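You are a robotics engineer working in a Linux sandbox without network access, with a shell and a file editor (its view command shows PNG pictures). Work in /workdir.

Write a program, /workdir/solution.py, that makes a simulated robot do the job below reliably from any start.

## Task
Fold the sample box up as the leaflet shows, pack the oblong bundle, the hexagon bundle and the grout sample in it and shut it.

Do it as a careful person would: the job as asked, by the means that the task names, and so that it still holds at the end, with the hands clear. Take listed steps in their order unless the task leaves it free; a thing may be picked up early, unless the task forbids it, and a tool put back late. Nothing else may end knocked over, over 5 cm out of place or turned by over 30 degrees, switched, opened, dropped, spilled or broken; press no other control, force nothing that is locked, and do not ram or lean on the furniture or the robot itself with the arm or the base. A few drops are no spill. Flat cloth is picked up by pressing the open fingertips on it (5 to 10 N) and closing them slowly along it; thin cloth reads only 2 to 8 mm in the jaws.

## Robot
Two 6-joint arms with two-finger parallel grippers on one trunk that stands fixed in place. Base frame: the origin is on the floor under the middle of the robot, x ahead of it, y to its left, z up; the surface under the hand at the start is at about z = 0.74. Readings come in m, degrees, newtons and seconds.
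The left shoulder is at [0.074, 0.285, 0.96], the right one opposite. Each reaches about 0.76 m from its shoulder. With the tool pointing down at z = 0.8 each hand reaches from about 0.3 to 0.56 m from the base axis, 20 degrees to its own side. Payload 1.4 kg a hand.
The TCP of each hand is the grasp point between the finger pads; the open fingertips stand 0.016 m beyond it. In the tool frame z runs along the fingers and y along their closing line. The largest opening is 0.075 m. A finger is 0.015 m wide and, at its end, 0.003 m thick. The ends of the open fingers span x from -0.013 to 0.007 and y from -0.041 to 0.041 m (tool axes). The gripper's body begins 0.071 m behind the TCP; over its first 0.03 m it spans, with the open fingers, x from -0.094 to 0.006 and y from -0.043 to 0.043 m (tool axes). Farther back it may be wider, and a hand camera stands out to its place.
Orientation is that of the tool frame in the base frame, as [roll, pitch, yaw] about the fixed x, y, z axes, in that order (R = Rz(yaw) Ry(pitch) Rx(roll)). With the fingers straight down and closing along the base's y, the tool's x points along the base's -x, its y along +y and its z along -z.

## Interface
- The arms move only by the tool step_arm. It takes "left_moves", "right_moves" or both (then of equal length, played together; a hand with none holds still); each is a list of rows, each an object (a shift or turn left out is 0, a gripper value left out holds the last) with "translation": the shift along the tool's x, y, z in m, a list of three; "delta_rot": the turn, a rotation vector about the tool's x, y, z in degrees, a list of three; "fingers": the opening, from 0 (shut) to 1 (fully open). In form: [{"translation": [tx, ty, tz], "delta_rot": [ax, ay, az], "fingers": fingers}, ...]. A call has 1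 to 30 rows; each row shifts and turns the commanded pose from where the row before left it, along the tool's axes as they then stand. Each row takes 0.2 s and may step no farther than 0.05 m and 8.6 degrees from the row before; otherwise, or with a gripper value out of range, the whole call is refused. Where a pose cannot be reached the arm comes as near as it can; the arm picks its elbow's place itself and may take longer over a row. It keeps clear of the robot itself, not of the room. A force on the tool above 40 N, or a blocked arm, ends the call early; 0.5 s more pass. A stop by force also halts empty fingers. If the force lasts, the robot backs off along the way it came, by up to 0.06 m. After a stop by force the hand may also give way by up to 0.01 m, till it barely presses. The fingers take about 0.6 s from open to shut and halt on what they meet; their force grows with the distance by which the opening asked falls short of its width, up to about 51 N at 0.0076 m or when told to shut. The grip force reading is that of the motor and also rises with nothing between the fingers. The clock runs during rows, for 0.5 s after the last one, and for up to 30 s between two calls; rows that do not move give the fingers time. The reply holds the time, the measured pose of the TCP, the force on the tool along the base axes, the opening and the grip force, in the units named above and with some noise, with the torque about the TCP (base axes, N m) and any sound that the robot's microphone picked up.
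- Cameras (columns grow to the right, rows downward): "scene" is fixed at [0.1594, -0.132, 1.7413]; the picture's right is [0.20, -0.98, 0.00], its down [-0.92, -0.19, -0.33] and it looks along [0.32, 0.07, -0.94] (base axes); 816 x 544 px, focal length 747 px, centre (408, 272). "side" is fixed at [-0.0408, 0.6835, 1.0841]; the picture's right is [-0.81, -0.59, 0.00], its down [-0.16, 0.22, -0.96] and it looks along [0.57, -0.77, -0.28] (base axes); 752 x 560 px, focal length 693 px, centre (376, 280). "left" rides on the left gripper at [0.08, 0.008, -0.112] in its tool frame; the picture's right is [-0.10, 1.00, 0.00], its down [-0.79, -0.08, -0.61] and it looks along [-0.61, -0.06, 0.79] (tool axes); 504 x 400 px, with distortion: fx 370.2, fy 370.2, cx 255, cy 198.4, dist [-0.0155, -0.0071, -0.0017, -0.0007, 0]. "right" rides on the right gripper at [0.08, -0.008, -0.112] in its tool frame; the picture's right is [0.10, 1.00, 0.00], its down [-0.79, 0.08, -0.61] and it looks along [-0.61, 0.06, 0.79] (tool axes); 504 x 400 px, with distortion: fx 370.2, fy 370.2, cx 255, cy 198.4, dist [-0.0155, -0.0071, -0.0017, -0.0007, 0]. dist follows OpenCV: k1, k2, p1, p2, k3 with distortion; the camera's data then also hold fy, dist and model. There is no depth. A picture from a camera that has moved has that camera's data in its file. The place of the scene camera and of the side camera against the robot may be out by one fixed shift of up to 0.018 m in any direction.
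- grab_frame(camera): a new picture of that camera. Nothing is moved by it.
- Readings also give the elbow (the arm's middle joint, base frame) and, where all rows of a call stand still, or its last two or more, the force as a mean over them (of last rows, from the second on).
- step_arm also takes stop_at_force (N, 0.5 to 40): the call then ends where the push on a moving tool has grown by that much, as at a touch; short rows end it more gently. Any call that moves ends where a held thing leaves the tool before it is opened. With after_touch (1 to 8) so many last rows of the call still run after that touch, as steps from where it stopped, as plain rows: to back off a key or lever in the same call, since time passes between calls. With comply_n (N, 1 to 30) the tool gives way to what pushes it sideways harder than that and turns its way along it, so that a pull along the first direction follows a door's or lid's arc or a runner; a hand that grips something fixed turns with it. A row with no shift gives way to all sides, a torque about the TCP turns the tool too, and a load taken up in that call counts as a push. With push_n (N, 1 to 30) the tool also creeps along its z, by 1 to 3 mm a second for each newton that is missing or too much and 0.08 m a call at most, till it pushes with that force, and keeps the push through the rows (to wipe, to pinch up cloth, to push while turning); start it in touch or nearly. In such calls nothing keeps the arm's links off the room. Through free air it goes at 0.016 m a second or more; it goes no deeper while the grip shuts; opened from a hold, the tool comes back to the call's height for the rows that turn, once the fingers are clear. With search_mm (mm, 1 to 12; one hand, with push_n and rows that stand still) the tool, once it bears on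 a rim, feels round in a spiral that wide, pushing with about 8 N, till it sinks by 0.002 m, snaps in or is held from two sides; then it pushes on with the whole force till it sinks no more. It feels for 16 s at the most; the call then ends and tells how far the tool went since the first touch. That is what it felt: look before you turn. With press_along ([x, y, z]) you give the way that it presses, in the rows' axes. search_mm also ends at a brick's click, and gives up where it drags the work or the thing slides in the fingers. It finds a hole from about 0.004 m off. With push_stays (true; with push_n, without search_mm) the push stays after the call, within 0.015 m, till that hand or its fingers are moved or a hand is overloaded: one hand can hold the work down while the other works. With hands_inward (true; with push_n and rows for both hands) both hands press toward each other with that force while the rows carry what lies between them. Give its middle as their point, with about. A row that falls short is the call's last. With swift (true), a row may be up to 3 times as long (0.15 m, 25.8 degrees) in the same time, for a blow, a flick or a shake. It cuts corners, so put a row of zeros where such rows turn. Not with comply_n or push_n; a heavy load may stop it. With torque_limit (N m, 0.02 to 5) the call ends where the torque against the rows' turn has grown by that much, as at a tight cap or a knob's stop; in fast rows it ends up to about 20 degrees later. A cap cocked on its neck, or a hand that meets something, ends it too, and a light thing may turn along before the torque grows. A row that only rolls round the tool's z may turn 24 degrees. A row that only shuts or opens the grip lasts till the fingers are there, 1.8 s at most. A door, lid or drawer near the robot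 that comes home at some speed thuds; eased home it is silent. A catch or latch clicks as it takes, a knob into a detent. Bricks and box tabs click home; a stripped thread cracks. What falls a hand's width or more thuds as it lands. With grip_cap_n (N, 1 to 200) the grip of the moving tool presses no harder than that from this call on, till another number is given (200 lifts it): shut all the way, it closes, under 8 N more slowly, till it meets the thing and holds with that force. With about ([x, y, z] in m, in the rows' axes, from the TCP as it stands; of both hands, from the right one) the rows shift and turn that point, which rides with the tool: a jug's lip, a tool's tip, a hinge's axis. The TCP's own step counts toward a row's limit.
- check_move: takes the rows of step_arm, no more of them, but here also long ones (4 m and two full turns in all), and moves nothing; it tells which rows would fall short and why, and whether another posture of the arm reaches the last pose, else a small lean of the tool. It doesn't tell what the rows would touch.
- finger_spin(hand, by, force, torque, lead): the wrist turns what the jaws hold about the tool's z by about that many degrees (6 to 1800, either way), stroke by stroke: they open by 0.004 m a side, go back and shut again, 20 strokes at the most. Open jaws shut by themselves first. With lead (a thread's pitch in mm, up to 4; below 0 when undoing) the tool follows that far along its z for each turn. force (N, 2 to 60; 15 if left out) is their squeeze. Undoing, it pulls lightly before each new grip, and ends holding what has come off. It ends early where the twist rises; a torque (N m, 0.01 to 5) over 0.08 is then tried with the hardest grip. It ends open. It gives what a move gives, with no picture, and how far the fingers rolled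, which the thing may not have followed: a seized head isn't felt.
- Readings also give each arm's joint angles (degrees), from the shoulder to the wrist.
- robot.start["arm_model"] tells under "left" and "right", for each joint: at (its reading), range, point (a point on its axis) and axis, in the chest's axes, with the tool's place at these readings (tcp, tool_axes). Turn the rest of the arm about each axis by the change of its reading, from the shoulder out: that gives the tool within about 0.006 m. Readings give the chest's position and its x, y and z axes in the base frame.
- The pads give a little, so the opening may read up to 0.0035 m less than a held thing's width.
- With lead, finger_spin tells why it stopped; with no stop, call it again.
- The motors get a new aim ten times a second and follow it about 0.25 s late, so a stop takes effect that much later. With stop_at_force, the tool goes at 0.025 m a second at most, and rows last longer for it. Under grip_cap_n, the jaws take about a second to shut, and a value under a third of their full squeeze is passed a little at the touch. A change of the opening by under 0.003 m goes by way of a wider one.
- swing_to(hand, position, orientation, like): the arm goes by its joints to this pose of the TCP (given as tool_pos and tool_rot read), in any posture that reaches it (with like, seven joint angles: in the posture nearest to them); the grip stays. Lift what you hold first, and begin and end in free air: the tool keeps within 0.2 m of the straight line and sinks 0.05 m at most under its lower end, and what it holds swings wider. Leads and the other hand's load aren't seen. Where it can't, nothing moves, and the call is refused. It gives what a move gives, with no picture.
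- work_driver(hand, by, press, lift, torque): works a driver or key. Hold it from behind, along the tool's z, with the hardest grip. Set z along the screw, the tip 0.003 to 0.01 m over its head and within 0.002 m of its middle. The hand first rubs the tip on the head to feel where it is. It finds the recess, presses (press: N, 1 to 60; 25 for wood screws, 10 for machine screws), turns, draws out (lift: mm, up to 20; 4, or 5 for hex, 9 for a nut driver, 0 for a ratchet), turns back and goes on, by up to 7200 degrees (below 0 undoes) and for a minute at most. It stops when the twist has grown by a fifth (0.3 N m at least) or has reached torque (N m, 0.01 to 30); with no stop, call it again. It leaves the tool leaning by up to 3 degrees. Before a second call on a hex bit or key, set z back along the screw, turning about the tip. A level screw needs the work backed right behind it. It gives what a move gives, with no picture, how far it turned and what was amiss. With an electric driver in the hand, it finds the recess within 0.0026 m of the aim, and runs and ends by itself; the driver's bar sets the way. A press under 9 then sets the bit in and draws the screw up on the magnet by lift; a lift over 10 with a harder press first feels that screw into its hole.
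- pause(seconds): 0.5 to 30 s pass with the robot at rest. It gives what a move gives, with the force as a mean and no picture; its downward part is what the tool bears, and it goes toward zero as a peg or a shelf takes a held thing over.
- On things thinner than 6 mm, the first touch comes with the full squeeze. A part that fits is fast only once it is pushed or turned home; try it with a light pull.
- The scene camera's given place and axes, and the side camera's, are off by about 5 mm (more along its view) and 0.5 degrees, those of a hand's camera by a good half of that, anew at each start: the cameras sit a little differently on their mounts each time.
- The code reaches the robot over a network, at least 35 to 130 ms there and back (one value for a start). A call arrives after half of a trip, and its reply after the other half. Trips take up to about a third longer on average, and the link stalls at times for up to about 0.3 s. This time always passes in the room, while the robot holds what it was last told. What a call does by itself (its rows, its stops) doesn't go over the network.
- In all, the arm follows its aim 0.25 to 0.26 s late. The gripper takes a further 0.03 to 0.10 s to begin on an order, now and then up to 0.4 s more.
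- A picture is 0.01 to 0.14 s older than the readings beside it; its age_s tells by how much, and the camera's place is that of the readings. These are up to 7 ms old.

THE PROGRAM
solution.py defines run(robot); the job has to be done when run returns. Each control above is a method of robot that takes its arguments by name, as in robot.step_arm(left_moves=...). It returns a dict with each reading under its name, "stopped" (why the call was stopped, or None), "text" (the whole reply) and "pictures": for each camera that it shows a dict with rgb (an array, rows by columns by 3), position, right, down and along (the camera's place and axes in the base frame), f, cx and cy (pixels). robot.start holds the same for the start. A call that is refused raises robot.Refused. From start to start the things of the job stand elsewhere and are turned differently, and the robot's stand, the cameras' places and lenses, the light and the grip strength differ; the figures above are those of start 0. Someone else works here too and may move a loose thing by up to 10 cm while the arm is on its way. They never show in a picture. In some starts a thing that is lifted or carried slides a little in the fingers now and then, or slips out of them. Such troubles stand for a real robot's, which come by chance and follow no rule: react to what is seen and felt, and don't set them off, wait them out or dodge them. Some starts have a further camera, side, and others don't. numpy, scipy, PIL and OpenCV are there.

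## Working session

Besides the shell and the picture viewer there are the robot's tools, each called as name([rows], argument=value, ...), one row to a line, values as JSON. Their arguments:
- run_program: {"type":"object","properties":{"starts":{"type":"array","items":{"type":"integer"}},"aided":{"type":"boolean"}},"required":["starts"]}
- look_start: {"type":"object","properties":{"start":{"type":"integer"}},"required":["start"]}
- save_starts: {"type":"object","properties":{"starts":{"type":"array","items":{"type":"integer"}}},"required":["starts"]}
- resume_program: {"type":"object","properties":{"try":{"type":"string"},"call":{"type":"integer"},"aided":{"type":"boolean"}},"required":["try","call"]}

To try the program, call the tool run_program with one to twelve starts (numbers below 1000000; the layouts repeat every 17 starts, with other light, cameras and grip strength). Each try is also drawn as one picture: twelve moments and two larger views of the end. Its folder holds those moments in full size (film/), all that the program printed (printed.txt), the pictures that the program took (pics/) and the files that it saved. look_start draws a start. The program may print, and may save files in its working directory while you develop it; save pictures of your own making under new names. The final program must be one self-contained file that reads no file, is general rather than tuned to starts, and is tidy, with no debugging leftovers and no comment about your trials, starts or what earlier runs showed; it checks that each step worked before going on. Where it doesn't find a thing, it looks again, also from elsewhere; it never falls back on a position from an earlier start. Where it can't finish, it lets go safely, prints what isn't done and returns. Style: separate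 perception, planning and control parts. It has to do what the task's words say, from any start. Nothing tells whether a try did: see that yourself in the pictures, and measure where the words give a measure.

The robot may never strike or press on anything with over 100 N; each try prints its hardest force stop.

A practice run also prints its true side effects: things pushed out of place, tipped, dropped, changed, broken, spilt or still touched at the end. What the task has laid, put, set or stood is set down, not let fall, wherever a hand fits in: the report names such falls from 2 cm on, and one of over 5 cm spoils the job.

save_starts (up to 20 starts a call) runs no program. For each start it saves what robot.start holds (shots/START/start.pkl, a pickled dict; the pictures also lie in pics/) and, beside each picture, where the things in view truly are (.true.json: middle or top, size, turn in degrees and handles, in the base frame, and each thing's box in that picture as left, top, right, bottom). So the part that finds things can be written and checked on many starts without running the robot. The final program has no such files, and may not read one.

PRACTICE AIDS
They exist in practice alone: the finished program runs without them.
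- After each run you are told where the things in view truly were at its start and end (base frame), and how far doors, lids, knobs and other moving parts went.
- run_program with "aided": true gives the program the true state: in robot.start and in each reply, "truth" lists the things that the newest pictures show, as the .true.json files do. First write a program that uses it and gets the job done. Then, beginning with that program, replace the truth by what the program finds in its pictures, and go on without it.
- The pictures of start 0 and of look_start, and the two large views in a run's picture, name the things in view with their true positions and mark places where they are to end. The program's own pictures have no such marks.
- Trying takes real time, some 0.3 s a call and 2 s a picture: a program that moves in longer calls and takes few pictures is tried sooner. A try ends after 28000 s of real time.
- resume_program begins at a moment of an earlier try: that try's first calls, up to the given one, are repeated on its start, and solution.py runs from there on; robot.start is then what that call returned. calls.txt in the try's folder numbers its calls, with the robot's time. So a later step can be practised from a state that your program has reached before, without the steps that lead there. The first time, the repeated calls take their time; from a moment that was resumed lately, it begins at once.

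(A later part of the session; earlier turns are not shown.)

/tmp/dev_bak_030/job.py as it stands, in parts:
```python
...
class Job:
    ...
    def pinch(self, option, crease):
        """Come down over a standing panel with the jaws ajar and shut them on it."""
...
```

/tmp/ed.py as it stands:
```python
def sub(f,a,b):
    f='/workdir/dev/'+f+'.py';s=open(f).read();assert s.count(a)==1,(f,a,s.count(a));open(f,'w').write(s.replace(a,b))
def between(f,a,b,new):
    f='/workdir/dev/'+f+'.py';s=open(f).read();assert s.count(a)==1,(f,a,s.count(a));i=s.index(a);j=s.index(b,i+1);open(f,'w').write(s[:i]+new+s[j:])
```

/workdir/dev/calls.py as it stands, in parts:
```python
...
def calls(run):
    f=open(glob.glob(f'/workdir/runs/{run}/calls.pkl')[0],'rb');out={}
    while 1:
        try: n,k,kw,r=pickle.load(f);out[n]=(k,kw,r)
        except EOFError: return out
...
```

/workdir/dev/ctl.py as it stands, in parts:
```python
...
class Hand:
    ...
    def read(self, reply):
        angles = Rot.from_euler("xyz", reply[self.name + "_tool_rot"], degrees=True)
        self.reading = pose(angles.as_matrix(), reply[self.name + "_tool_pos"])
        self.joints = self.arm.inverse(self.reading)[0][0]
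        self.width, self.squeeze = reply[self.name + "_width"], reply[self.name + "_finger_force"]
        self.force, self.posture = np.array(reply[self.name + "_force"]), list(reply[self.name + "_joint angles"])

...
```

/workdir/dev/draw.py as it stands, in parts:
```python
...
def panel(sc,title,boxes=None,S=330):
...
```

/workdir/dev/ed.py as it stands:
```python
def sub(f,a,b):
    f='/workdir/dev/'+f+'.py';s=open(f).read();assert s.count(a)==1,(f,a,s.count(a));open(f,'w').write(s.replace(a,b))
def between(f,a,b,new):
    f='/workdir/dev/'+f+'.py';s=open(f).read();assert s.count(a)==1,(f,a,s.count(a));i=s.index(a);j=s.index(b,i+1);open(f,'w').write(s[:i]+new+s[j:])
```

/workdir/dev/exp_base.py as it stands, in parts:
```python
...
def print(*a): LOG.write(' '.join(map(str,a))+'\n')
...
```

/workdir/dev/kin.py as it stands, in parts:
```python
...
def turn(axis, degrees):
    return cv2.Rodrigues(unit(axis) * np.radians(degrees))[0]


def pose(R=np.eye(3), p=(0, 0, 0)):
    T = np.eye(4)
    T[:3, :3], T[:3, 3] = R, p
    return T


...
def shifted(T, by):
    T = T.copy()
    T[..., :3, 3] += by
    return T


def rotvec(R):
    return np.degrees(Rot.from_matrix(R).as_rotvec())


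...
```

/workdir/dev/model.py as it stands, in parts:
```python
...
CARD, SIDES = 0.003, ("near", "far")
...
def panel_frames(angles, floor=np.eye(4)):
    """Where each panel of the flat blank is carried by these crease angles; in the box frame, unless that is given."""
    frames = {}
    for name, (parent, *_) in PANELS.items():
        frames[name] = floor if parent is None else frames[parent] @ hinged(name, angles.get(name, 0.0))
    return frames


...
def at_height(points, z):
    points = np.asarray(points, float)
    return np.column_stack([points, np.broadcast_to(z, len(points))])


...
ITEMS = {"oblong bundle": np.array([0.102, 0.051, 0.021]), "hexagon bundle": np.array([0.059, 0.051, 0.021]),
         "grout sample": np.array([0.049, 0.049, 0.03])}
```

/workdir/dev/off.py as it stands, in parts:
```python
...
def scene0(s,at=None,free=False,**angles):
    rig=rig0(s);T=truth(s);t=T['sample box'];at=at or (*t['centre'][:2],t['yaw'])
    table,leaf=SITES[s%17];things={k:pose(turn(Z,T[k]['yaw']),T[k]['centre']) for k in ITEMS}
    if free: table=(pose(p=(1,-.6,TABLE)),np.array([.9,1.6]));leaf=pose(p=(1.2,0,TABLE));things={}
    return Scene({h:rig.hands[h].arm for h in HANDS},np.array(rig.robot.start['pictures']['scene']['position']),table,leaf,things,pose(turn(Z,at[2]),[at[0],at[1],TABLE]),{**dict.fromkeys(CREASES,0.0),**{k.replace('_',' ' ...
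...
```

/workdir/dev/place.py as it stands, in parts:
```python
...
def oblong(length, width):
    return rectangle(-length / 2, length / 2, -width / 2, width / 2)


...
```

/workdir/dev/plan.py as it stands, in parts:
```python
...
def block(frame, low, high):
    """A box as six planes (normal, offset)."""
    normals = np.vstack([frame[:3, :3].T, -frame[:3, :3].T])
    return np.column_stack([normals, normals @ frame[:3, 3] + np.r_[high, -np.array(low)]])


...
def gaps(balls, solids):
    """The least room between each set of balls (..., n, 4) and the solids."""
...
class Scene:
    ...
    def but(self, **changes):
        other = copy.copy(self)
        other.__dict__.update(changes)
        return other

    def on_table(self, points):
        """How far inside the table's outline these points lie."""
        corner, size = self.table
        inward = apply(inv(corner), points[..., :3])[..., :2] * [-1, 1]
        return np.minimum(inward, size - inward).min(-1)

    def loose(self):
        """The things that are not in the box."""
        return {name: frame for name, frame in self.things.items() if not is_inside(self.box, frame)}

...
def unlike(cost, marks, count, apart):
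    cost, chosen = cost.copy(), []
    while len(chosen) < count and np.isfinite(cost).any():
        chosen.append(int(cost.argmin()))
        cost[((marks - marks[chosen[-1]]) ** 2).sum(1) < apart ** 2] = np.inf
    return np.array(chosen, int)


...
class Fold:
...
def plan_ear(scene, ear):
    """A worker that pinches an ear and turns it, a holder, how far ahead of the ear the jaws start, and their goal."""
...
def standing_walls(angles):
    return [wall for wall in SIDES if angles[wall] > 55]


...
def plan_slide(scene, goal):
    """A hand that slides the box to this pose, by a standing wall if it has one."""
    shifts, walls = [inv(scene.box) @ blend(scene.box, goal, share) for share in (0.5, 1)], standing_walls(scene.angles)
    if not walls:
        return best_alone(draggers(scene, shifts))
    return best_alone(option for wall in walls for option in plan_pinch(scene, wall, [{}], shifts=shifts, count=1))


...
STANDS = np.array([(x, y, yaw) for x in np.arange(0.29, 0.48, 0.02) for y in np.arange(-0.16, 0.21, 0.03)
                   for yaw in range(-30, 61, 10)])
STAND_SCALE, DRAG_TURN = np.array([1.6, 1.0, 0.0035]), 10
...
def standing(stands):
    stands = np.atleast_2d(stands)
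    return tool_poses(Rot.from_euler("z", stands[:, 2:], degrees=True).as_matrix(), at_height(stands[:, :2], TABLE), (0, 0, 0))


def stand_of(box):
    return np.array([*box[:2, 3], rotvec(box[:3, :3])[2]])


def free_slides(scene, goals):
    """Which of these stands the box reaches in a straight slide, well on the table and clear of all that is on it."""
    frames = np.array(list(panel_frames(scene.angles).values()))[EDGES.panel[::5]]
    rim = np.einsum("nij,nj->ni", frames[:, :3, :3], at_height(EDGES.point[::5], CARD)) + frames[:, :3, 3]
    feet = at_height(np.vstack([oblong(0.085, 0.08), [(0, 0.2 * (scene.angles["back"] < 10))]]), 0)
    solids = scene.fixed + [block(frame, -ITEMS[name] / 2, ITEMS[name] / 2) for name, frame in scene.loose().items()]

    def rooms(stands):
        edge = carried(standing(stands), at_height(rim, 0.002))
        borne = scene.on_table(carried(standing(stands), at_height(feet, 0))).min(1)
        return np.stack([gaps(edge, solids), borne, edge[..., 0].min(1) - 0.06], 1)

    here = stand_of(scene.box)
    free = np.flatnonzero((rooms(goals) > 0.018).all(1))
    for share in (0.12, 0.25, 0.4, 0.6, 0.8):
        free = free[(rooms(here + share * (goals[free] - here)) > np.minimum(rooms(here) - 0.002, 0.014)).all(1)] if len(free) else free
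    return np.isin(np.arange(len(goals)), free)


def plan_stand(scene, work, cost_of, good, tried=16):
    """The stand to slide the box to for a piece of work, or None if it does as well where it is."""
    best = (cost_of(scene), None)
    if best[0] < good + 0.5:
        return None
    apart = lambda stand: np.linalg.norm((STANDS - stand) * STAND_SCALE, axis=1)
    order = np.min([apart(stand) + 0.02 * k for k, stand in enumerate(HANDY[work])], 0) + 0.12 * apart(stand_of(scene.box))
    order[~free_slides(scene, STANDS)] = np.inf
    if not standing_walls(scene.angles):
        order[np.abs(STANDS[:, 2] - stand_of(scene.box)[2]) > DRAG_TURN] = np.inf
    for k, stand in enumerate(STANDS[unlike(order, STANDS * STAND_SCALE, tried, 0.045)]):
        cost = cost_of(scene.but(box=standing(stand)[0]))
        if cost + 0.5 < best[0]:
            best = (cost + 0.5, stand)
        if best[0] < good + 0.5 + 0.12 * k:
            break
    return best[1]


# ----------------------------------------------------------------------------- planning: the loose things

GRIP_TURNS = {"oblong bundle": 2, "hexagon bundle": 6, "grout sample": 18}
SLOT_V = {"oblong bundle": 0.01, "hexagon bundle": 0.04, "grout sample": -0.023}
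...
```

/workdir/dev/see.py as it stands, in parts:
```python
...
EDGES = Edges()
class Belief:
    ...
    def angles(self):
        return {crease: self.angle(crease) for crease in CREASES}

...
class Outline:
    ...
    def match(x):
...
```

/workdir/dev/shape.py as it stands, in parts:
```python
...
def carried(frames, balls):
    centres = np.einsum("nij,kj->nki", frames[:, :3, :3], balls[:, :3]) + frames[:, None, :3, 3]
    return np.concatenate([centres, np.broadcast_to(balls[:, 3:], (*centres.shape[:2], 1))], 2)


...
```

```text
truly, parts that move: sample box right side turns from 90 (shut) to 0 (open) degrees: 0 at the start, 0 to 147.3 on the way, 87.9 at the end; sample box right back ear turns from 90 (shut) to 0 (open) degrees: 0 at the start, -30 to 0.2 on the way, -13.8 at the end; sample box back wall turns from 90 (shut) to 0 (open) degrees: -0 at the start, -1.7 to 0.3 on the way, -0.1 at the end; sample box right front ear turns from 90 (shut) to 0 (open) degrees: -0 at the start, -30 to 149.5 on the way, 88.3 at the end; sample box right lid wing turns from 90 (shut) to 0 (open) degrees: 0 at the start, 0 to 0.3 on the way, 0.3 at the end; sample box lid turns from 90 (shut) to 0 (open) degrees: 0 at the start, -0.3 to 1.6 on the way, 0.1 at the end; sample box front wall turns from 90 (shut) to 0 (open) degrees: -0 at the start, -0.3 to 0.4 on the way, 0.4 at the end; sample box left front ear turns from 90 (shut) to 0 (open) degrees: -0 at the start, -26.2 to 150.1 on the way, 88.5 at the end
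moving the samples aside: it is not where it was
the near back ear: no way to reach the near back ear
the near back ear: no way to reach the near back ear
the near back ear: no way to reach the near back ear
the near back ear: no way to reach the near back ear
the near back ear: no way to reach the near back ear
the near back ear: no way to reach the near back ear
the near back ear: no way to reach the near back ear
Gave up on the near back ear. Not done: turning the ears, folding the front wall, folding the lid, packing, shutting the box.

start 172: the program ran to its end; ended at 1478 s after 1159 calls; force stops 1, the hardest at 40 N; side effects: none; picture: runs/056_start172/film.png
truly, at the start (base frame, m): sample box middle [0.468, 0.097, 0.741], turned 4.0 degrees; oblong bundle middle [0.384, -0.218, 0.75], turned -109.0 degrees; sample box inside top [0.467, 0.099, 0.743], turned 4.0 degrees; hexagon bundle middle [0.684, -0.162, 0.75], turned 31.0 degrees; grout sample middle [0.3, -0.131, 0.755], turned 171.0 degrees; sample box left back ear middle [0.343, 0.196, 0.741], turned to 0.0 degrees (shut 90.0, open 0.0); sample box left side middle [0.351, 0.089, 0.741], turned to 0.0 degrees (shut 90.0, open 0.0); sample box back wall middle [0.46, 0.204, 0.741], turned to -0.0 degrees (shut 90.0, open 0.0); sample box left front ear middle [0.359, -0.018, 0.741], turned to -0.0 degrees (shut 90.0, open 0.0); sample box left lid wing middle [0.346, 0.302, 0.741], turned to 0.0 degrees (shut 90.0, open 0.0); sample box lid middle [0.453, 0.306, 0.741], turned to 0.0 degrees (shut 90.0, open 0.0); sample box inner wall middle [0.479, -0.067, 0.741], turned to -0.0 degrees (shut 90.0, open 0.0); sample box wall top middle [0.477, -0.038, 0.741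], turned to -0.0 degrees (shut 90.0, open 0.0); sample box front wall middle [0.475, -0.01, 0.741], turned to -0.0 degrees (shut 90.0, open 0.0); sample box right back ear middle [0.577, 0.212, 0.741], turned to 0.0 degrees (shut 90.0, open 0.0); sample box right side middle [0.584, 0.106, 0.741], turned to 0.0 degrees (shut 90.0, open 0.0)
truly, at the end (base frame, m): sample box middle [0.447, -0.125, 0.741], turned -2.0 degrees; oblong bundle middle [0.482, -0.116, 0.753], turned -92.0 degrees; sample box inside top [0.447, -0.124, 0.743], turned -2.0 degrees; sample box wall top middle [0.445, -0.204, 0.793], turned to 89.3 degrees (shut 90.0, open 0.0); sample box lid middle [0.447, -0.118, 0.791], turned to 93.2 degrees (shut 90.0, open 0.0); sample box lid flap middle [0.445, -0.196, 0.769], turned to 86.5 degrees (shut 90.0, open 0.0); sample box inner wall middle [0.445, -0.2, 0.767], turned to 89.9 degrees (shut 90.0, open 0.0); sample box front wall middle [0.445, -0.207, 0.767], turned to 89.4 degrees (shut 90.0, open 0.0); sample box left front ear middle [0.383, -0.202, 0.767], turned to 89.6 degrees (shut 90.0, open 0.0); sample box right front ear middle [0.507, -0.206, 0.767], turned to 89.6 degrees (shut 90.0, open 0.0); sample box left lid wing middle [0.364, -0.119, 0.772], turned to 101.4 degrees (shut 90.0, open 0.0); sample box left side middle [0.356, -0.123, 0.767], turned to 90.2 degrees (shut 90.0, open 0.0); sample box right lid wing middle [0.533, -0.124, 0.772], turned to 94.6 degrees (shut 90.0, open 0.0); sample box right side middle [0.539, -0.128, 0.767], turned to 89.5 degrees (shut 90.0, open 0.0); sample box back wall middle [0.449, -0.043, 0.767], turned to 87.6 degrees (shut 90.0, open 0.0); sample box left back ear middle [0.386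, -0.045, 0.767], turned to 89.5 degrees (shut 90.0, open 0.0)
truly, parts that move: sample box left back ear turns from 90 (shut) to 0 (open) degrees: 0 at the start, -19.4 to 150.1 on the way, 89.5 at the end; sample box left side turns from 90 (shut) to 0 (open) degrees: 0 at the start, -0.2 to 143.1 on the way, 90.2 at the end; sample box back wall turns from 90 (shut) to 0 (open) degrees: -0 at the start, -1 to 90.5 on the way, 87.6 at the end; sample box left front ear turns from 90 (shut) to 0 (open) degrees: -0 at the start, -14.3 to 150.3 on the way, 89.6 at the end; sample box left lid wing turns from 90 (shut) to 0 (open) degrees: 0 at the start, 0 to 171.9 on the way, 101.4 at the end; sample box lid turns from 90 (shut) to 0 (open) degrees: 0 at the start, -0.5 to 93.4 on the way, 93.2 at the end; sample box inner wall turns from 90 (shut) to 0 (open) degrees: -0 at the start, -0 to 110.2 on the way, 89.9 at the end; sample box wall top turns from 90 (shut) to 0 (open) degrees: -0 at the start, -0.1 to 90.2 on the way, 89.3 at the end
the near side: its edge did not come up
The box is folded, packed and shut.
```

```bash
cd /workdir; sync; ls runs/056_start169 runs/056_start169/pics | head -12; tail -130 runs/056_start169/calls.txt | cut -c1-60 | awk '{printf "%s | ", $0} END {print ""}' | cut -c1-4500; sed -n '150,222p;406,450p' dev/plan.py; grep -n "def objects_to" -A22 dev/ctl.py
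```

```text
runs/056_start169:
calls.txt
film
film.png
pics
printed.txt
solution.py

runs/056_start169/pics:
000_left.json
000_left.png
000_right.json
277 347.5 s grab_frame | 278 347.6 s grab_frame | 279 349.3 s step_arm | 280 350.1 s step_arm | 281 350.9 s step_arm | 282 351.6 s step_arm | 283 354.0 s step_arm | 284 355.8 s step_arm | 285 358.1 s step_arm | 286 361.6 s pause | 287 363.4 s step_arm | 288 364.8 s step_arm | 289 364.9 s grab_frame | 290 365.0 s grab_frame | 291 365.1 s grab_frame | 292 366.8 s step_arm | 293 367.6 s step_arm | 294 369.9 s step_arm | 295 371.7 s step_arm | 296 373.9 s step_arm | 297 375.7 s step_arm | 298 377.0 s step_arm | 299 377.1 s grab_frame | 300 377.2 s grab_frame | 301 377.3 s grab_frame | 302 379.8 s step_arm | 303 380.2 s check_move | 304 384.2 s step_arm | 305 384.3 s grab_frame | 306 384.4 s grab_frame | 307 384.5 s grab_frame | 308 387.3 s check_move | 309 387.8 s check_move | 310 388.2 s check_move | 311 388.4 s check_move | 312 393.0 s step_arm | 313 393.0 s grab_frame | 314 393.1 s grab_frame | 315 393.2 s grab_frame | 316 395.1 s step_arm | 317 396.9 s step_arm | 318 398.2 s step_arm | 319 399.0 s step_arm | 320 400.8 s step_arm | 321 405.8 s step_arm | 322 413.4 s pause | 323 416.1 s step_arm | 324 418.1 s step_arm | 325 419.6 s step_arm | 326 422.2 s step_arm | 327 422.3 s grab_frame | 328 422.4 s grab_frame | 329 422.5 s grab_frame | 330 424.6 s check_move | 331 431.0 s step_arm | 332 431.0 s grab_frame | 333 431.1 s grab_frame | 334 431.2 s grab_frame | 335 432.9 s step_arm | 336 435.6 s step_arm | 337 438.1 s step_arm | 338 440.1 s step_arm | 339 440.1 s grab_frame | 340 440.2 s grab_frame | 341 440.3 s grab_frame | 342 441.9 s check_move | 343 442.4 s check_move | 344 442.5 s check_move | 345 449.0 s step_arm | 346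 449.1 s grab_frame | 347 449.2 s grab_frame | 348 449.2 s grab_frame | 349 451.1 s step_arm | 350 452.9 s step_arm | 351 454.3 s step_arm | 352 455.0 s step_arm | 353 455.8 s step_arm | 354 457.8 s step_arm | 355 462.8 s step_arm | 356 470.4 s pause | 357 473.0 s step_arm | 358 475.1 s step_arm | 359 476.7 s step_arm | 360 479.2 s step_arm | 361 479.3 s grab_frame | 362 479.4 s grab_frame | 363 479.5 s grab_frame | 364 482.8 s step_arm | 365 483.0 s check_move | 366 486.2 s step_arm | 367 486.3 s grab_frame | 368 486.3 s grab_frame | 369 486.4 s grab_frame | 370 490.3 s step_arm | 371 490.5 s check_move | 372 491.4 s step_arm | 373 491.4 s grab_frame | 374 491.5 s grab_frame | 375 491.6 s grab_frame | 376 495.2 s step_arm | 377 495.4 s check_move | 378 497.0 s step_arm | 379 497.1 s grab_frame | 380 497.1 s grab_frame | 381 497.2 s grab_frame | 382 501.2 s step_arm | 383 501.4 s check_move | 384 502.4 s step_arm | 385 502.5 s grab_frame | 386 502.6 s grab_frame | 387 502.6 s grab_frame | 388 506.5 s step_arm | 389 506.7 s check_move | 390 508.1 s step_arm | 391 508.2 s grab_frame | 392 508.3 s grab_frame | 393 508.4 s grab_frame | 394 512.8 s step_arm | 395 513.0 s check_move | 396 513.9 s step_arm | 397 514.0 s grab_frame | 398 514.1 s grab_frame | 399 514.2 s grab_frame | 400 518.0 s step_arm | 401 518.2 s check_move | 402 519.8 s step_arm | 403 519.9 s grab_frame | 404 520.0 s grab_frame | 405 520.1 s grab_frame | 406 522.9 s step_arm | 
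def options(scene, keys, checks, cost, made_of, hands=HANDS, count=12, tried=260, presses=()):
    """The best and unlike ones among many ways (n, k, 4, 4); checks tell each key's width, creases and contacts,
    presses at which keys the hand bears down and how hard.
    After a failed try the scene's whim stirs the costs, so that the next one goes another way."""
    found = []
    cost = cost + 0.35 * min(scene.whim, 2) * np.random.default_rng(scene.whim).random(len(cost))
    for hand in hands:
        index = np.flatnonzero(np.isfinite(cost))
        tools = scene.box @ keys[index]
        joints, margin, skeleton = scene.arms[hand].inverse(tools)
        joints, shape = joints.reshape(*tools.shape[:2], 6), tools.shape[:2]
        total = cost[index] + shortfall(margin.reshape(shape).min(1, initial=90), 5, 22)
        total[np.abs(np.diff(joints, axis=1)).max((1, 2), initial=0) > 100] = np.inf
        able = np.isfinite(total)
        if presses and able.any():
            total[able] += np.max([strain_cost(scene, hand, tools[able, k], press) for k, press in presses], 0)
        marks = np.concatenate([tools[:, 1, :3, 3] + tools[:, 1, :3, :3] @ p for p in ([0.08, 0, -0.11], [-0.04, 0, -0.17])], 1)
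        best = unlike(total, marks, tried, 0.03)
        if not len(best):
            continue
        balls, fingers, rest = [], [], []
        for k, (width, angles, touched) in enumerate(checks):
            balls.append(scene.balls(hand, tools[best, k], width))
            for values, value in zip((fingers, rest), scene.room(hand, balls[-1], angles, touched)):
                values.append(value)
        total = total[best] + shortfall(np.min(fingers, 0), 0.002, 0.012) + shortfall(np.min(rest, 0), 0.005, 0.025)
        found += [Option(hand, total[i], keys[index[best[i]]], np.concatenate([b[i] for b in balls]), made_of[index[best[i]]])
                  for i in unlike(total, marks[best], count, 0.05)]
    return sorted(found, key=lambda option: option.cost)


def unlike(cost, marks, count, apart):
    cost, chosen = cost.copy(), []
    while len(chosen) < count and np.isfinite(cost).any():
        chosen.append(int(cost.argmin()))
        cost[((marks - marks[chosen[-1]]) ** 2).sum(1) < apart ** 2] = np.inf
    return np.array(chosen, int)


def best_alone(found):
    return min(((option.cost, option) for option in found), key=lambda plan: plan[0], default=(np.inf, None))


def best_pair(scene, workers, holders, extra):
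    """The worker and the holder that keep clear of each other at the least cost and that the robot allows, with that cost."""
    for refusals in range(7):
        best, care = (np.inf, None, None), refusals + 50 * scene.wary
        for worker in workers:
            others = [(h, worker.cost + h.cost + extra(worker, h)) for h in holders if h.hand != worker.hand]
            for first in range(0, len(others), 20):
                batch = [(holder, cost) for holder, cost in others[first:first + 20] if cost < best[0]]
                if batch:
                    room = ball_gaps(np.array([holder.balls[::2] for holder, _ in batch]), worker.balls[::2])
                    for (holder, cost), penalty in zip(batch, (2 + care) * shortfall(room, 0.022, 0.07 + 0.01 * care)):
                        best = min(best, (cost + penalty, worker, holder), key=lambda pair: pair[0])
        if best[1] is None or scene.allows(*best[1:]):
            return best
        for option in best[1:]:
            option.cost += 0.5
    return np.inf, None, None


# ----------------------------------------------------------------------------- planning: folds

HOVER, JAWS = 0.085, 0.03
DRAG_PRESS, HOLD_PRESS, ROLL_PRESS, NIP_PRESS = 14.0, 18.0, 26.0, 27.0
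_up = np.arange(0, 60, 1.5)
_thick = 2.3 + 0.16 * _up + 0.21 * np.maximum(_up - 28, 0)
SHUT_FINGERS = np.vstack([np.column_stack([x, side * y, -_up]) for side in (-1, 1)
                          for x, y in ((6.3 + 0.04 * _up, _thick), (-6 - 0.78 * _up, 2.3 + 0.06 * _up))]) / 1000
LEANS = orientations((0, 8, 16, 24, 32, 40))
HOLDS = orientations((0, 12, 24, 36, 45), 12)

def pinching(axes, frame, spot):
    """Tool poses that hold a panel's spot between the fingertips, with these axes in the flat blank."""
    return frame @ tool_poses(axes, spot + CARD / 2 * Z)


def plan_pinch(scene, crease, states, jaws=JAWS, twist=np.eye(4), shifts=(), pitches=range(-36, 37, 9), count=12):
    """Hands that come down over a standing panel, perhaps askew, and hold it through these states or shifts of the box."""
    fold, depth = FOLDS[crease], 0.02
    grips = np.array([aim(-fold.outward, s * fold.along) @ turn(Y, pitch) for s in (-1, 1) for pitch in pitches])
    axes, place = np.repeat(grips, len(fold.places), 0), np.tile(fold.places, len(grips))
    spots = fold.edge - depth * fold.outward + np.outer(place, fold.along)
    first, *frames = [panel_frames({**scene.angles, **state})[fold.panel] for state in [{}] + states]
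    keys = np.stack([pinching(axes, first @ twist, spots + out * fold.outward) for out in (depth + 0.025, 0)] +
                    [pinching(axes, frame, spots) for frame in frames + [shift @ first for shift in shifts]], 1)
    met = [crease] + [name for name in fold.family if scene.angles[name] < 20]
    checks = [(jaws, None, ()), (jaws, None, met)] + [(CARD, state, met) for state in states]
    checks += [(JAWS, None, PANELS)] * len(shifts)
    return options(scene, keys, checks, (axes[:, :, 2] @ fold.along) ** 2, list(zip(axes, spots)), count=count)


def ear_states(ear, first, goal, count):
    """An ear swings round while its side leans out enough to keep it off the floor."""
    return [{ear: angle, PANELS[ear][0]: 87} for angle in np.linspace(first, goal, count)]


def plan_ear(scene, ear):
    """A worker that pinches an ear and turns it, a holder, how far ahead of the ear the jaws start, and their goal."""
    fold, best = FOLDS[ear], (np.inf, None, None, 0, 0)
    spots = grid((-0.05, 0, 0.05), (-0.165, -0.11, -0.055, 0, 0.055, 0.11, 0.165))
    for goal, lead in [(150, 0), (150, 22), (150, 44)] + [(110, 0)] * (scene.angles[ear] < 40):
        dearer = lead / 60 + (150 - goal) / 14
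        states = ear_states(ear, scene.angles[ear] + lead, goal, 5)
        twist = about(fold.edge + np.mean(fold.places) * fold.along + CARD / 2 * Z, PANELS[ear][2], lead)
        workers = plan_pinch(scene, ear, states, ear_jaws(lead), twist, pitches=range(-20, 21, 5))
        if workers and workers[0].cost + dearer < best[0]:
            cost, worker, holder = best_pair(scene, workers, holders(scene, spots, states[::2], workers), lambda worker, holder: float(
                shortfall(-np.linalg.norm(holder.made_of[:2] - worker.keys[4][:2, 3]), -0.35, -0.15)))
            best = min(best, (cost + dearer, worker, holder, lead, goal), key=lambda plan: plan[0])
    return best


def ear_jaws(lead):
    return JAWS + 0.0007 * lead


156:    def objects_to(self, ways, lead=0):
157-        """Whether the robot would cut these ways short to keep clear of itself; with lead, so many rows get it there first."""
158-        rows = {}
159-        for name, way in ways.items():
160-            hand, picks = self.hands[name], np.unique(np.linspace(0, len(way) - 1, 28 - lead).astype(int))
161-            joints = hand.arm.inverse(np.array(way)[picks])[0] - self.belief.joint_error(name)
162-            poses = [hand.command] + [hand.arm.forward(q) for q in (*np.linspace(hand.aimed, joints[0], lead + 1)[1:], *joints)]
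163-            rows[name + "_moves"] = [as_row(inv(A) @ B, hand.asked) for A, B in zip(poses, poses[1:])]
164-        try:
165-            short = re.findall(r"fall short: row ([\d, ]+)", self.robot.check_move(**rows)["text"])
166-        except self.robot.Refused:
167-            return not lead
168-        return any(int(row) > lead for row in re.findall(r"\d+", " ".join(short)))
169-
170-    def wait(self, seconds):
171-        self.heed(self.robot.pause(seconds=seconds))
172-
173-    def listen(self, reply):
174-        self.clicks += sum(line.count("click") for line in reply["text"].splitlines() if line.startswith("heard"))
175-
176-    def note(self, reply):
177-        self.listen(reply)
178-        for hand in self.hands.values():
```

View /workdir/runs/056_start169/film.png

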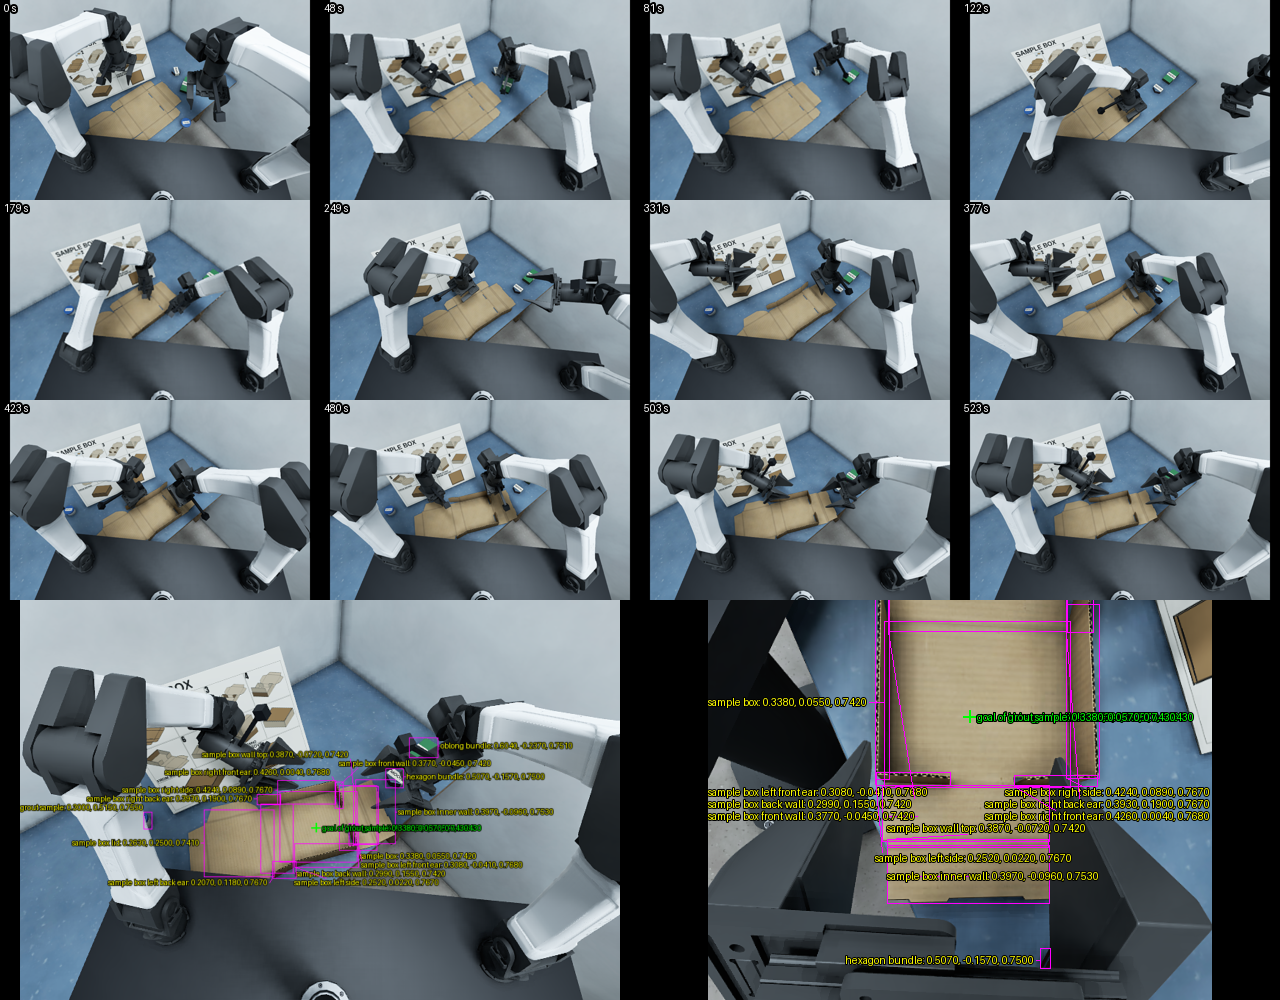

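```bash
cd /workdir/dev; sed -n '648,660p' plan.py; cat > t12.py <<'E'
from off import *
import time
A=dict(near=88,far=88,near_front_ear=88,far_front_ear=88,near_back_ear=-13.5,far_back_ear=-14,front=0.4,top=5,inner=20)
TH={'oblong bundle':pose(turn(Z,-40),[.604,-.237,.751]),'hexagon bundle':pose(turn(Z,140),[.507,-.157,.75]),'grout sample':pose(p=[.3,.515,.755])}
sc=scene0(16,(0.338,0.055,21),**A).but(things=TH)
print(sc.table[0][:3,3]*1000,rotvec(sc.table[0][:3,:3]),sc.table[1]*1000)
ear='near back ear'
for d in (0,-0.005,-0.01,-0.02):
    s=sc.but(table=(sc.table[0],sc.table[1]+[d,0]))
    t=time.time();print(d,'here',plan_ear(s,ear)[0],time.time()-t)
    f=free_slides(s,STANDS);print('free',f.sum())
    def c(x):
        v=plan_ear(x,ear)[0];print('   ',stand_of(x.box)*[100,100,1],round(v,2),end=';');return v
    t=time.time();print(plan_stand(s,ear,c,1.5),time.time()-t)
E
python3 t12.py
```

```text
    return best_pair(scene, workers, held, lambda worker, holder: float(shortfall(-abs(holder.made_of[0] - worker.made_of[1]), -0.11, -0.03)))


# ----------------------------------------------------------------------------- planning: where the box is to stand

STANDS = np.array([(x, y, yaw) for x in np.arange(0.29, 0.48, 0.02) for y in np.arange(-0.16, 0.21, 0.03)
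                   for yaw in range(-30, 61, 10)])
STAND_SCALE, DRAG_TURN = np.array([1.6, 1.0, 0.0035]), 10
# Stands (x, y, yaw) at which both arms reach a piece of work well; the search for one begins near them.
HANDY = {
    "near": [(0.41, 0.02, 20), (0.39, 0.03, 40)],
    "far": [(0.33, 0.02, 20), (0.36, 0.03, 40), (0.33, 0.02, -15)],
    "near front ear": [(0.37, 0.02, 10), (0.4, 0.03, 40)],
[1052.4   -4.3  740. ] [ 0.  0. 42.] [ 632.9 1209.3]
0 here inf 0.09279179573059082
free 27
    [33.8  5.5 21. ] inf;    [35.  5. 20.] inf;    [33.  2. 10.] inf;    [41.  8. 40.] 4.56;    [37.  8. 30.] inf;    [31. -1.  0.] inf;    [37.  5. 40.] inf;    [39. 14. 40.] inf;    [39.  8. 50.] inf;    [35. 11. 40.] inf;    [35. 17. 40.] inf;[ 0.4  0.1 40. ] 3.4611868858337402
-0.005 here inf 0.08810186386108398
free 26
    [33.8  5.5 21. ] inf;    [35.  5. 20.] inf;    [33.  2. 10.] inf;    [41.  8. 40.] 4.56;    [37.  8. 30.] inf;    [37.  5. 40.] inf;    [39. 14. 40.] inf;    [39.  8. 50.] inf;    [35. 11. 40.] inf;    [35. 17. 40.] inf;[ 0.4  0.1 40. ] 2.902817487716675
-0.01 here inf 0.09029817581176758
free 26
    [33.8  5.5 21. ] inf;    [35.  5. 20.] inf;    [33.  2. 10.] inf;    [41.  8. 40.] 4.56;    [37.  8. 30.] inf;    [37.  5. 40.] inf;    [39. 14. 40.] inf;    [39.  8. 50.] inf;    [35. 11. 40.] inf;    [35. 17. 40.] inf;[ 0.4  0.1 40. ] 3.0771541595458984
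-0.02 here inf 0.07623672485351562
free 26
    [33.8  5.5 21. ] inf;    [35.  5. 20.] inf;    [33.  2. 10.] inf;    [41.  8. 40.] 4.56;    [37.  8. 30.] inf;    [37.  5. 40.] inf;    [39. 14. 40.] inf;    [39.  8. 50.] inf;    [35. 11. 40.] inf;    [35. 17. 40.] inf;[ 0.4  0.1 40. ] 3.3770272731781006
```

```bash
cd /workdir/dev; cat > t13.py <<'E'
exec(open('t12.py').read().split("for d in")[0])
scene=sc
frames = np.array(list(panel_frames(scene.angles).values()))[EDGES.panel[::5]]
rim = np.einsum("nij,nj->ni", frames[:, :3, :3], at_height(EDGES.point[::5], CARD)) + frames[:, :3, 3]
feet = at_height(np.vstack([oblong(0.085, 0.08), [(0, 0.2 * (scene.angles["back"] < 10))]]), 0)
th=[block(frame, -ITEMS[name] / 2, ITEMS[name] / 2) for name, frame in scene.loose().items()]
edge = carried(standing(STANDS), at_height(rim, 0.002))
R=np.stack([gaps(edge, scene.fixed),gaps(edge,th),scene.on_table(carried(standing(STANDS), at_height(feet, 0))).min(1),edge[..., 0].min(1) - 0.06],1)
f=free_slides(sc,STANDS)
idx=np.flatnonzero((R>[0.004,0.004,-0.02,0]).all(1)&(STANDS[:,0]>0.34));print(len(idx))
for i in idx:
    c=plan_ear(sc.but(box=standing(STANDS[i])[0]),ear)[0]
    if np.isfinite(c): print(STANDS[i]*[100,100,1],R[i]*1000,f[i],round(c,2))
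E
time python3 t13.py
```

```text
[1052.4   -4.3  740. ] [ 0.  0. 42.] [ 632.9 1209.3]
56
[ 35. -10. -10.] [ 17.9  26.8 -10.8 174. ] False 3.81
[35. -7.  0.] [ 23.5  18.1   8.6 159.5] False 1.46
[35. -4.  0.] [  7.7  23.7  28.7 159.5] False 1.39
[ 37. -13. -10.] [ 18.1   6.9 -16.  194. ] False 2.82
[ 37. -13.   0.] [ 39.4   6.5 -16.7 179.5] False 2.52
[37.  5. 20.] [  5.2  14.8 107.7 102.3] False 2.76
[41.  5. 30.] [ 12.8   4.8 142.  109.7] False 5.05
[41.  8. 40.] [ 34.2  19.4 168.1  84.3] True 4.56
[41.  8. 50.] [ 19.5  11.6 164.3  56.3] False 3.99
[41. 11. 40.] [ 18.4  38.7 188.1  84.3] True 5.03
[43.  5. 60.] [  5.8  20.  144.9  52.8] False 4.49
[43.  8. 40.] [ 18.6   8.3 182.9 104.3] False 4.9
[43.  8. 50.] [  4.6  16.5 179.1  76.3] False 3.79
[45.  5. 50.] [ 15.7   5.7 173.9  96.3] False 2.06
[47.  2. 60.] [ 11.2  10.9 154.6  92.8] False 1.65
real	0m31.970s
user	0m48.271s
sys	0m0.945s
```

```bash
cd /workdir; python3 - <<'E'
exec(open('/workdir/dev/ed.py').read())
sub('plan','''def free_slides(scene, goals):
    """Which of these stands the box reaches in a straight slide, well on the table and clear of all that is on it."""''','''def free_slides(scene, goals, spare):
    """Which of these stands the box reaches in a straight slide, with this room to spare."""''')
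sub('plan','''(rooms(goals) > 0.018)''','''(rooms(goals) > spare)''')
sub('plan','''np.minimum(rooms(here) - 0.002, 0.014)''','''np.minimum(rooms(here) - 0.002, spare - 0.004)''')
sub('plan','''STAND_SCALE, DRAG_TURN = np.array([1.6, 1.0, 0.0035]), 10
''','''STAND_SCALE, DRAG_TURN = np.array([1.6, 1.0, 0.0035]), 10
# The room that the box keeps from other things, from the table's edge and from the robot: by choice, and at a pinch.
SPARE_ROOMS = np.array([(0.018, 0.018, 0.018), (0.009, 0, 0.009), (0.003, -0.015, 0)])
''')
between('plan','''    order[~free_slides(scene, STANDS)] = np.inf''','''

# ----------------------------------------------------------------------------- planning: the loose things''','''    if not standing_walls(scene.angles):
        order[np.abs(STANDS[:, 2] - stand_of(scene.box)[2]) > DRAG_TURN] = np.inf
    for spare, tried, spacing in zip(SPARE_ROOMS, (16, 30, 40), (0.045, 0.02, 0.02)):
        for k, i in enumerate(unlike(np.where(free_slides(scene, STANDS, spare), order, np.inf), STANDS * STAND_SCALE, tried, spacing)):
            order[i], cost = np.inf, cost_of(scene.but(box=standing(STANDS[i])[0]))
            if cost + 0.5 < best[0]:
                best = (cost + 0.5, STANDS[i])
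            if best[0] < good + 0.5 + 0.12 * k:
                break
        if best[0] < (good + 2.5 if scene.whim > 1 else np.inf):
            break
    return best[1]
''')
sub('plan','def plan_stand(scene, work, cost_of, good, tried=16):','def plan_stand(scene, work, cost_of, good):')
E
cd dev; cat > t14.py <<'E'
exec(open('t12.py').read().split("for d in")[0])
for dx in (0,-.02,-.03):
    s=sc.but(leaflet=shifted(sc.leaflet,[dx,0,0]))
    n=[0]
    def c(x): n[0]+=1;return plan_ear(x,ear)[0]
    t=time.time();st=plan_stand(s,ear,c,1.5);print(dx,st is not None and (st*[100,100,1],c(s.but(box=standing(st)[0])),plan_slide(s,standing(st)[0])[0]),n,time.time()-t)
E
python3 t14.py; cd ..; grep pause runs/056_start158/calls.txt | tr '\n' '|'; ls runs/056_start158/pics | grep png | awk -F_ '$1>880 && $1<1130' | sort -n | tr '\n' ' '; cat dev/mont.py
```

```text
[1052.4   -4.3  740. ] [ 0.  0. 42.] [ 632.9 1209.3]
0 (array([41.,  8., 40.]), np.float64(4.559521447864448), np.float64(0.0)) [12] 4.48369574546814
-0.02 (array([41.,  8., 40.]), np.float64(4.559521447864448), np.float64(0.0)) [12] 3.9340360164642334
-0.03 (array([41.,  8., 40.]), np.float64(4.559521447864448), np.float64(0.0)) [12] 3.860583543777466
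131 182.8 s pause|183 243.9 s pause|215 288.6 s pause|259 341.6 s pause|294 393.5 s pause|332 455.0 s pause|351 491.5 s pause|391 568.5 s pause|412 608.0 s pause|620 860.5 s pause|667 926.7 s pause|702 974.6 s pause|734 1024.2 s pause|770 1077.8 s pause|797 1111.9 s pause|818 1147.8 s pause|861 1206.9 s pause|999 1405.8 s pause|1096 1531.0 s pause|1119 1585.0 s pause|1160 1646.5 s pause|1202 1702.4 s pause|1243 1754.2 s pause|1283 1808.6 s pause|1322 1860.7 s pause|1361 1915.0 s pause|1400 1970.7 s pause|903_left.png 904_right.png 905_scene.png 909_right.png 910_left.png 911_scene.png 912_left.png 919_left.png 920_right.png 921_scene.png 933_right.png 934_left.png 935_scene.png 936_left.png 943_left.png 944_right.png 945_scene.png 953_left.png 957_right.png 958_left.png 959_scene.png 960_left.png 968_left.png 969_right.png 970_scene.png 976_left.png 979_left.png 980_right.png 981_scene.png 982_right.png 989_right.png 990_left.png 991_scene.png 1000_right.png 1004_left.png 1005_right.png 1006_scene.png 1009_right.png 1010_left.png 1011_scene.png 1040_left.png 1041_right.png 1042_scene.png 1045_left.png 1046_right.png 1047_scene.png 1052_right.png 1053_left.png 1054_scene.png 1058_left.png 1059_right.png 1060_scene.png 1082_left.png 1083_right.png 1084_scene.png import sys,glob
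from PIL import Image,ImageDraw
# mont.py run cols width name...
run=glob.glob('/workdir/runs/'+(sys.argv[1] if '_' in sys.argv[1] else '%03d_*'%int(sys.argv[1])))[0];cols=int(sys.argv[2]);w=int(sys.argv[3])
fs=[]
for n in sys.argv[4:]: fs+=sorted(glob.glob(f'{run}/pics/{n}*.png')+glob.glob(f'{run}/{n}*.png')+glob.glob(f'{run}/{n}*.jpg'))
h=int(w*.78);M=Image.new('RGB',(cols*w,-(-len(fs)//cols)*h))
for i,f in enumerate(fs):
    im=Image.open(f).convert('RGB');k=min(w/im.width,h/im.height);im=im.resize((int(im.width*k),int(im.height*k)),Image.LANCZOS);ImageDraw.Draw(im).text((3,3),f.split('/')[-1],fill=(255,255,0));M.paste(im,(i%cols*w,i//cols*h))
M.save('/tmp/m.png')
```

```bash
cd /workdir; sed -n '1060,1125p' runs/056_start158/calls.txt | sed 's/ s step_arm//; s/ s grab_frame/g/' | tr '\n' '|'; ls runs/056_start158/pics | grep png | awk -F_ '$1>1084 && $1<1180' | sort -n | tr '\n' ' '; ls runs/056_start158/pics | grep -c png; ls runs/056_start158/film; python3 dev/mont.py 056_start158 3 500 1058 1059 1060 1082 1083 1084
```

```text
1060 1487.8|1061 1488.6|1062 1489.5|1063 1490.4|1064 1491.2|1065 1492.1|1066 1492.9|1067 1493.8|1068 1494.6|1069 1495.4|1070 1496.3|1071 1497.1|1072 1498.0|1073 1498.9|1074 1499.7|1075 1500.6|1076 1501.4|1077 1502.3|1078 1503.2|1079 1504.1|1080 1505.0|1081 1505.9|1082 1506.8|1083 1507.6|1084 1508.5|1085 1509.3|1086 1510.4|1087 1512.8|1088 1514.0|1089 1515.2|1090 1516.1|1091 1516.9|1092 1517.9|1093 1518.7|1094 1519.6|1095 1520.4|1096 1531.0 s pause|1097 1533.5|1098 1534.6|1099 1536.6|1100 1536.9 s check_move|1101 1543.2|1102 1543.4g|1103 1543.5g|1104 1543.7g|1105 1551.5 s check_move|1106 1553.9|1107 1554.0g|1108 1554.2g|1109 1554.4g|1110 1558.2 s check_move|1111 1563.0|1112 1563.1g|1113 1563.3g|1114 1563.4g|1115 1565.4|1116 1566.3|1117 1569.3|1118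 1574.4|1119 1585.0 s pause|1120 1588.4|1121 1590.4|1122 1590.9 s check_move|1123 1597.0|1124 1597.1g|1125 1597.3g|1137_left.png 1138_right.png 1139_scene.png 1142_left.png 1143_right.png 1144_scene.png 1147_left.png 1148_right.png 1149_scene.png 1159_left.png 1160_right.png 1161_scene.png 1164_right.png 1165_left.png 1166_scene.png 366
00_0s.png
01_584s.png
02_915s.png
03_1134s.png
04_1326s.png
05_1440s.png
06_1656s.png
07_1763s.png
08_1824s.png
09_1877s.png
10_1942s.png
11_1994s.png
```

View /tmp/m.png

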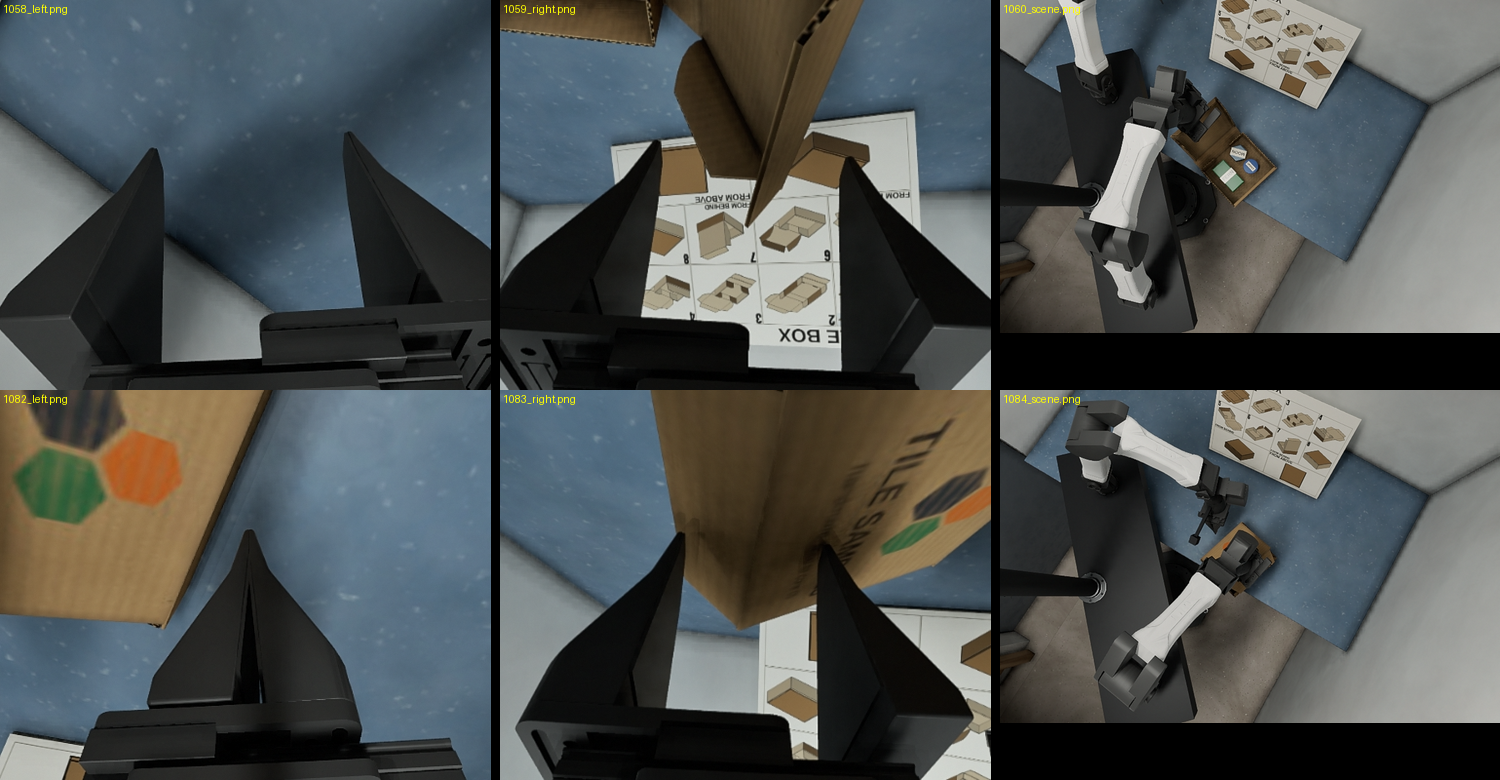

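```bash
cd /workdir; python3 dev/mont.py 056_start158 3 500 1137 1138 1139 1142 1143 1144; sed -n '1040,1062p' runs/056_start158/calls.txt | sed 's/ s step_arm//; s/ s grab_frame/g/' | tr '\n' '|'; echo; for s in 157 159 160 161 162 163 164 165 166 172; do python3 - <<E
import re
L=[l.split() for l in open('runs/056_start$s/calls.txt') if re.match(r'\d',l)]
p=max(i for i,l in enumerate(L) if l[3]=='pause');g=max(i for i,l in enumerate(L[:p]) if l[3]=='grab_frame')
t=[float(l[1]) for l in L[g:p]];print($s,p-g,' '.join('%.1f'%(b-a) for a,b in zip(t,t[1:])))
E
done
```

```text
1040 1463.6|1041 1464.7|1042 1465.8|1043 1466.6|1044 1469.1|1045 1469.4 s check_move|1046 1474.3|1047 1474.4g|1048 1474.6g|1049 1474.8g|1050 1476.9|1051 1478.1|1052 1479.2|1053 1480.3|1054 1481.6|1055 1483.2|1056 1484.2|1057 1485.0|1058 1485.9|1059 1486.9|1060 1487.8|1061 1488.6|1062 1489.5|
157 24 2.3 1.2 1.0 1.5 1.5 1.5 0.9 0.9 0.8 0.8 1.3 0.8 0.8 1.0 0.8 0.8 0.8 0.9 2.4 1.0 1.0 0.8 0.8
159 31 2.1 1.3 1.0 1.5 1.1 1.5 1.0 0.9 0.8 1.3 0.9 0.8 0.8 0.9 0.8 0.8 0.9 0.8 0.9 0.8 0.8 0.8 0.9 2.6 1.0 1.1 0.8 0.8 0.9 0.8
160 28 2.2 1.1 1.1 1.5 0.7 1.0 1.0 0.9 0.8 0.7 0.9 0.8 0.8 0.9 0.8 0.7 0.8 0.8 0.8 0.8 2.5 0.9 1.2 0.8 0.8 0.7 0.8
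161 36 2.1 1.2 1.0 1.1 1.6 1.1 1.5 0.9 0.8 1.4 0.9 1.4 0.8 0.8 0.9 0.9 0.8 0.8 1.0 1.0 0.8 0.8 1.0 0.8 0.9 0.9 0.8 1.4 2.5 1.1 1.1 0.8 0.8 0.9 0.8
162 44 2.2 1.2 1.0 0.8 0.9 1.1 1.0 0.7 0.8 0.8 0.9 0.8 0.8 0.7 0.8 0.8 0.7 0.8 0.7 0.8 0.8 0.7 0.8 0.8 0.7 0.8 0.8 0.7 0.8 0.8 0.8 0.7 0.8 0.8 0.7 0.9 0.7 3.1 1.0 1.0 0.7 0.9 0.8
163 22 2.1 1.2 1.0 1.3 1.5 1.4 1.0 0.8 0.8 0.8 0.8 0.7 0.8 0.8 0.8 1.3 2.4 0.9 1.0 0.8 0.8
164 25 2.1 1.3 1.1 1.4 1.5 1.0 1.2 0.8 0.8 0.7 0.8 0.7 0.9 1.0 0.7 0.8 0.8 0.7 2.6 1.2 0.9 0.8 0.9 0.8
165 31 2.5 1.2 0.9 1.5 1.5 1.6 0.7 0.8 0.8 1.0 0.8 0.9 0.7 0.8 0.8 0.8 0.8 0.7 0.8 0.8 0.8 0.8 0.8 0.8 2.4 1.1 0.9 0.8 0.8 0.8
166 32 2.2 1.3 1.1 1.6 0.8 1.1 1.1 0.9 0.9 1.0 1.0 0.9 0.9 0.8 0.9 0.8 1.0 0.9 0.8 0.9 0.9 0.9 0.8 0.9 2.5 1.1 1.0 0.9 0.8 0.9 0.8
172 24 2.1 1.2 1.1 0.8 1.0 1.0 1.2 1.6 0.8 0.8 0.7 0.8 0.8 0.7 0.8 0.8 2.4 1.0 1.0 0.8 0.8 0.8 0.8
```

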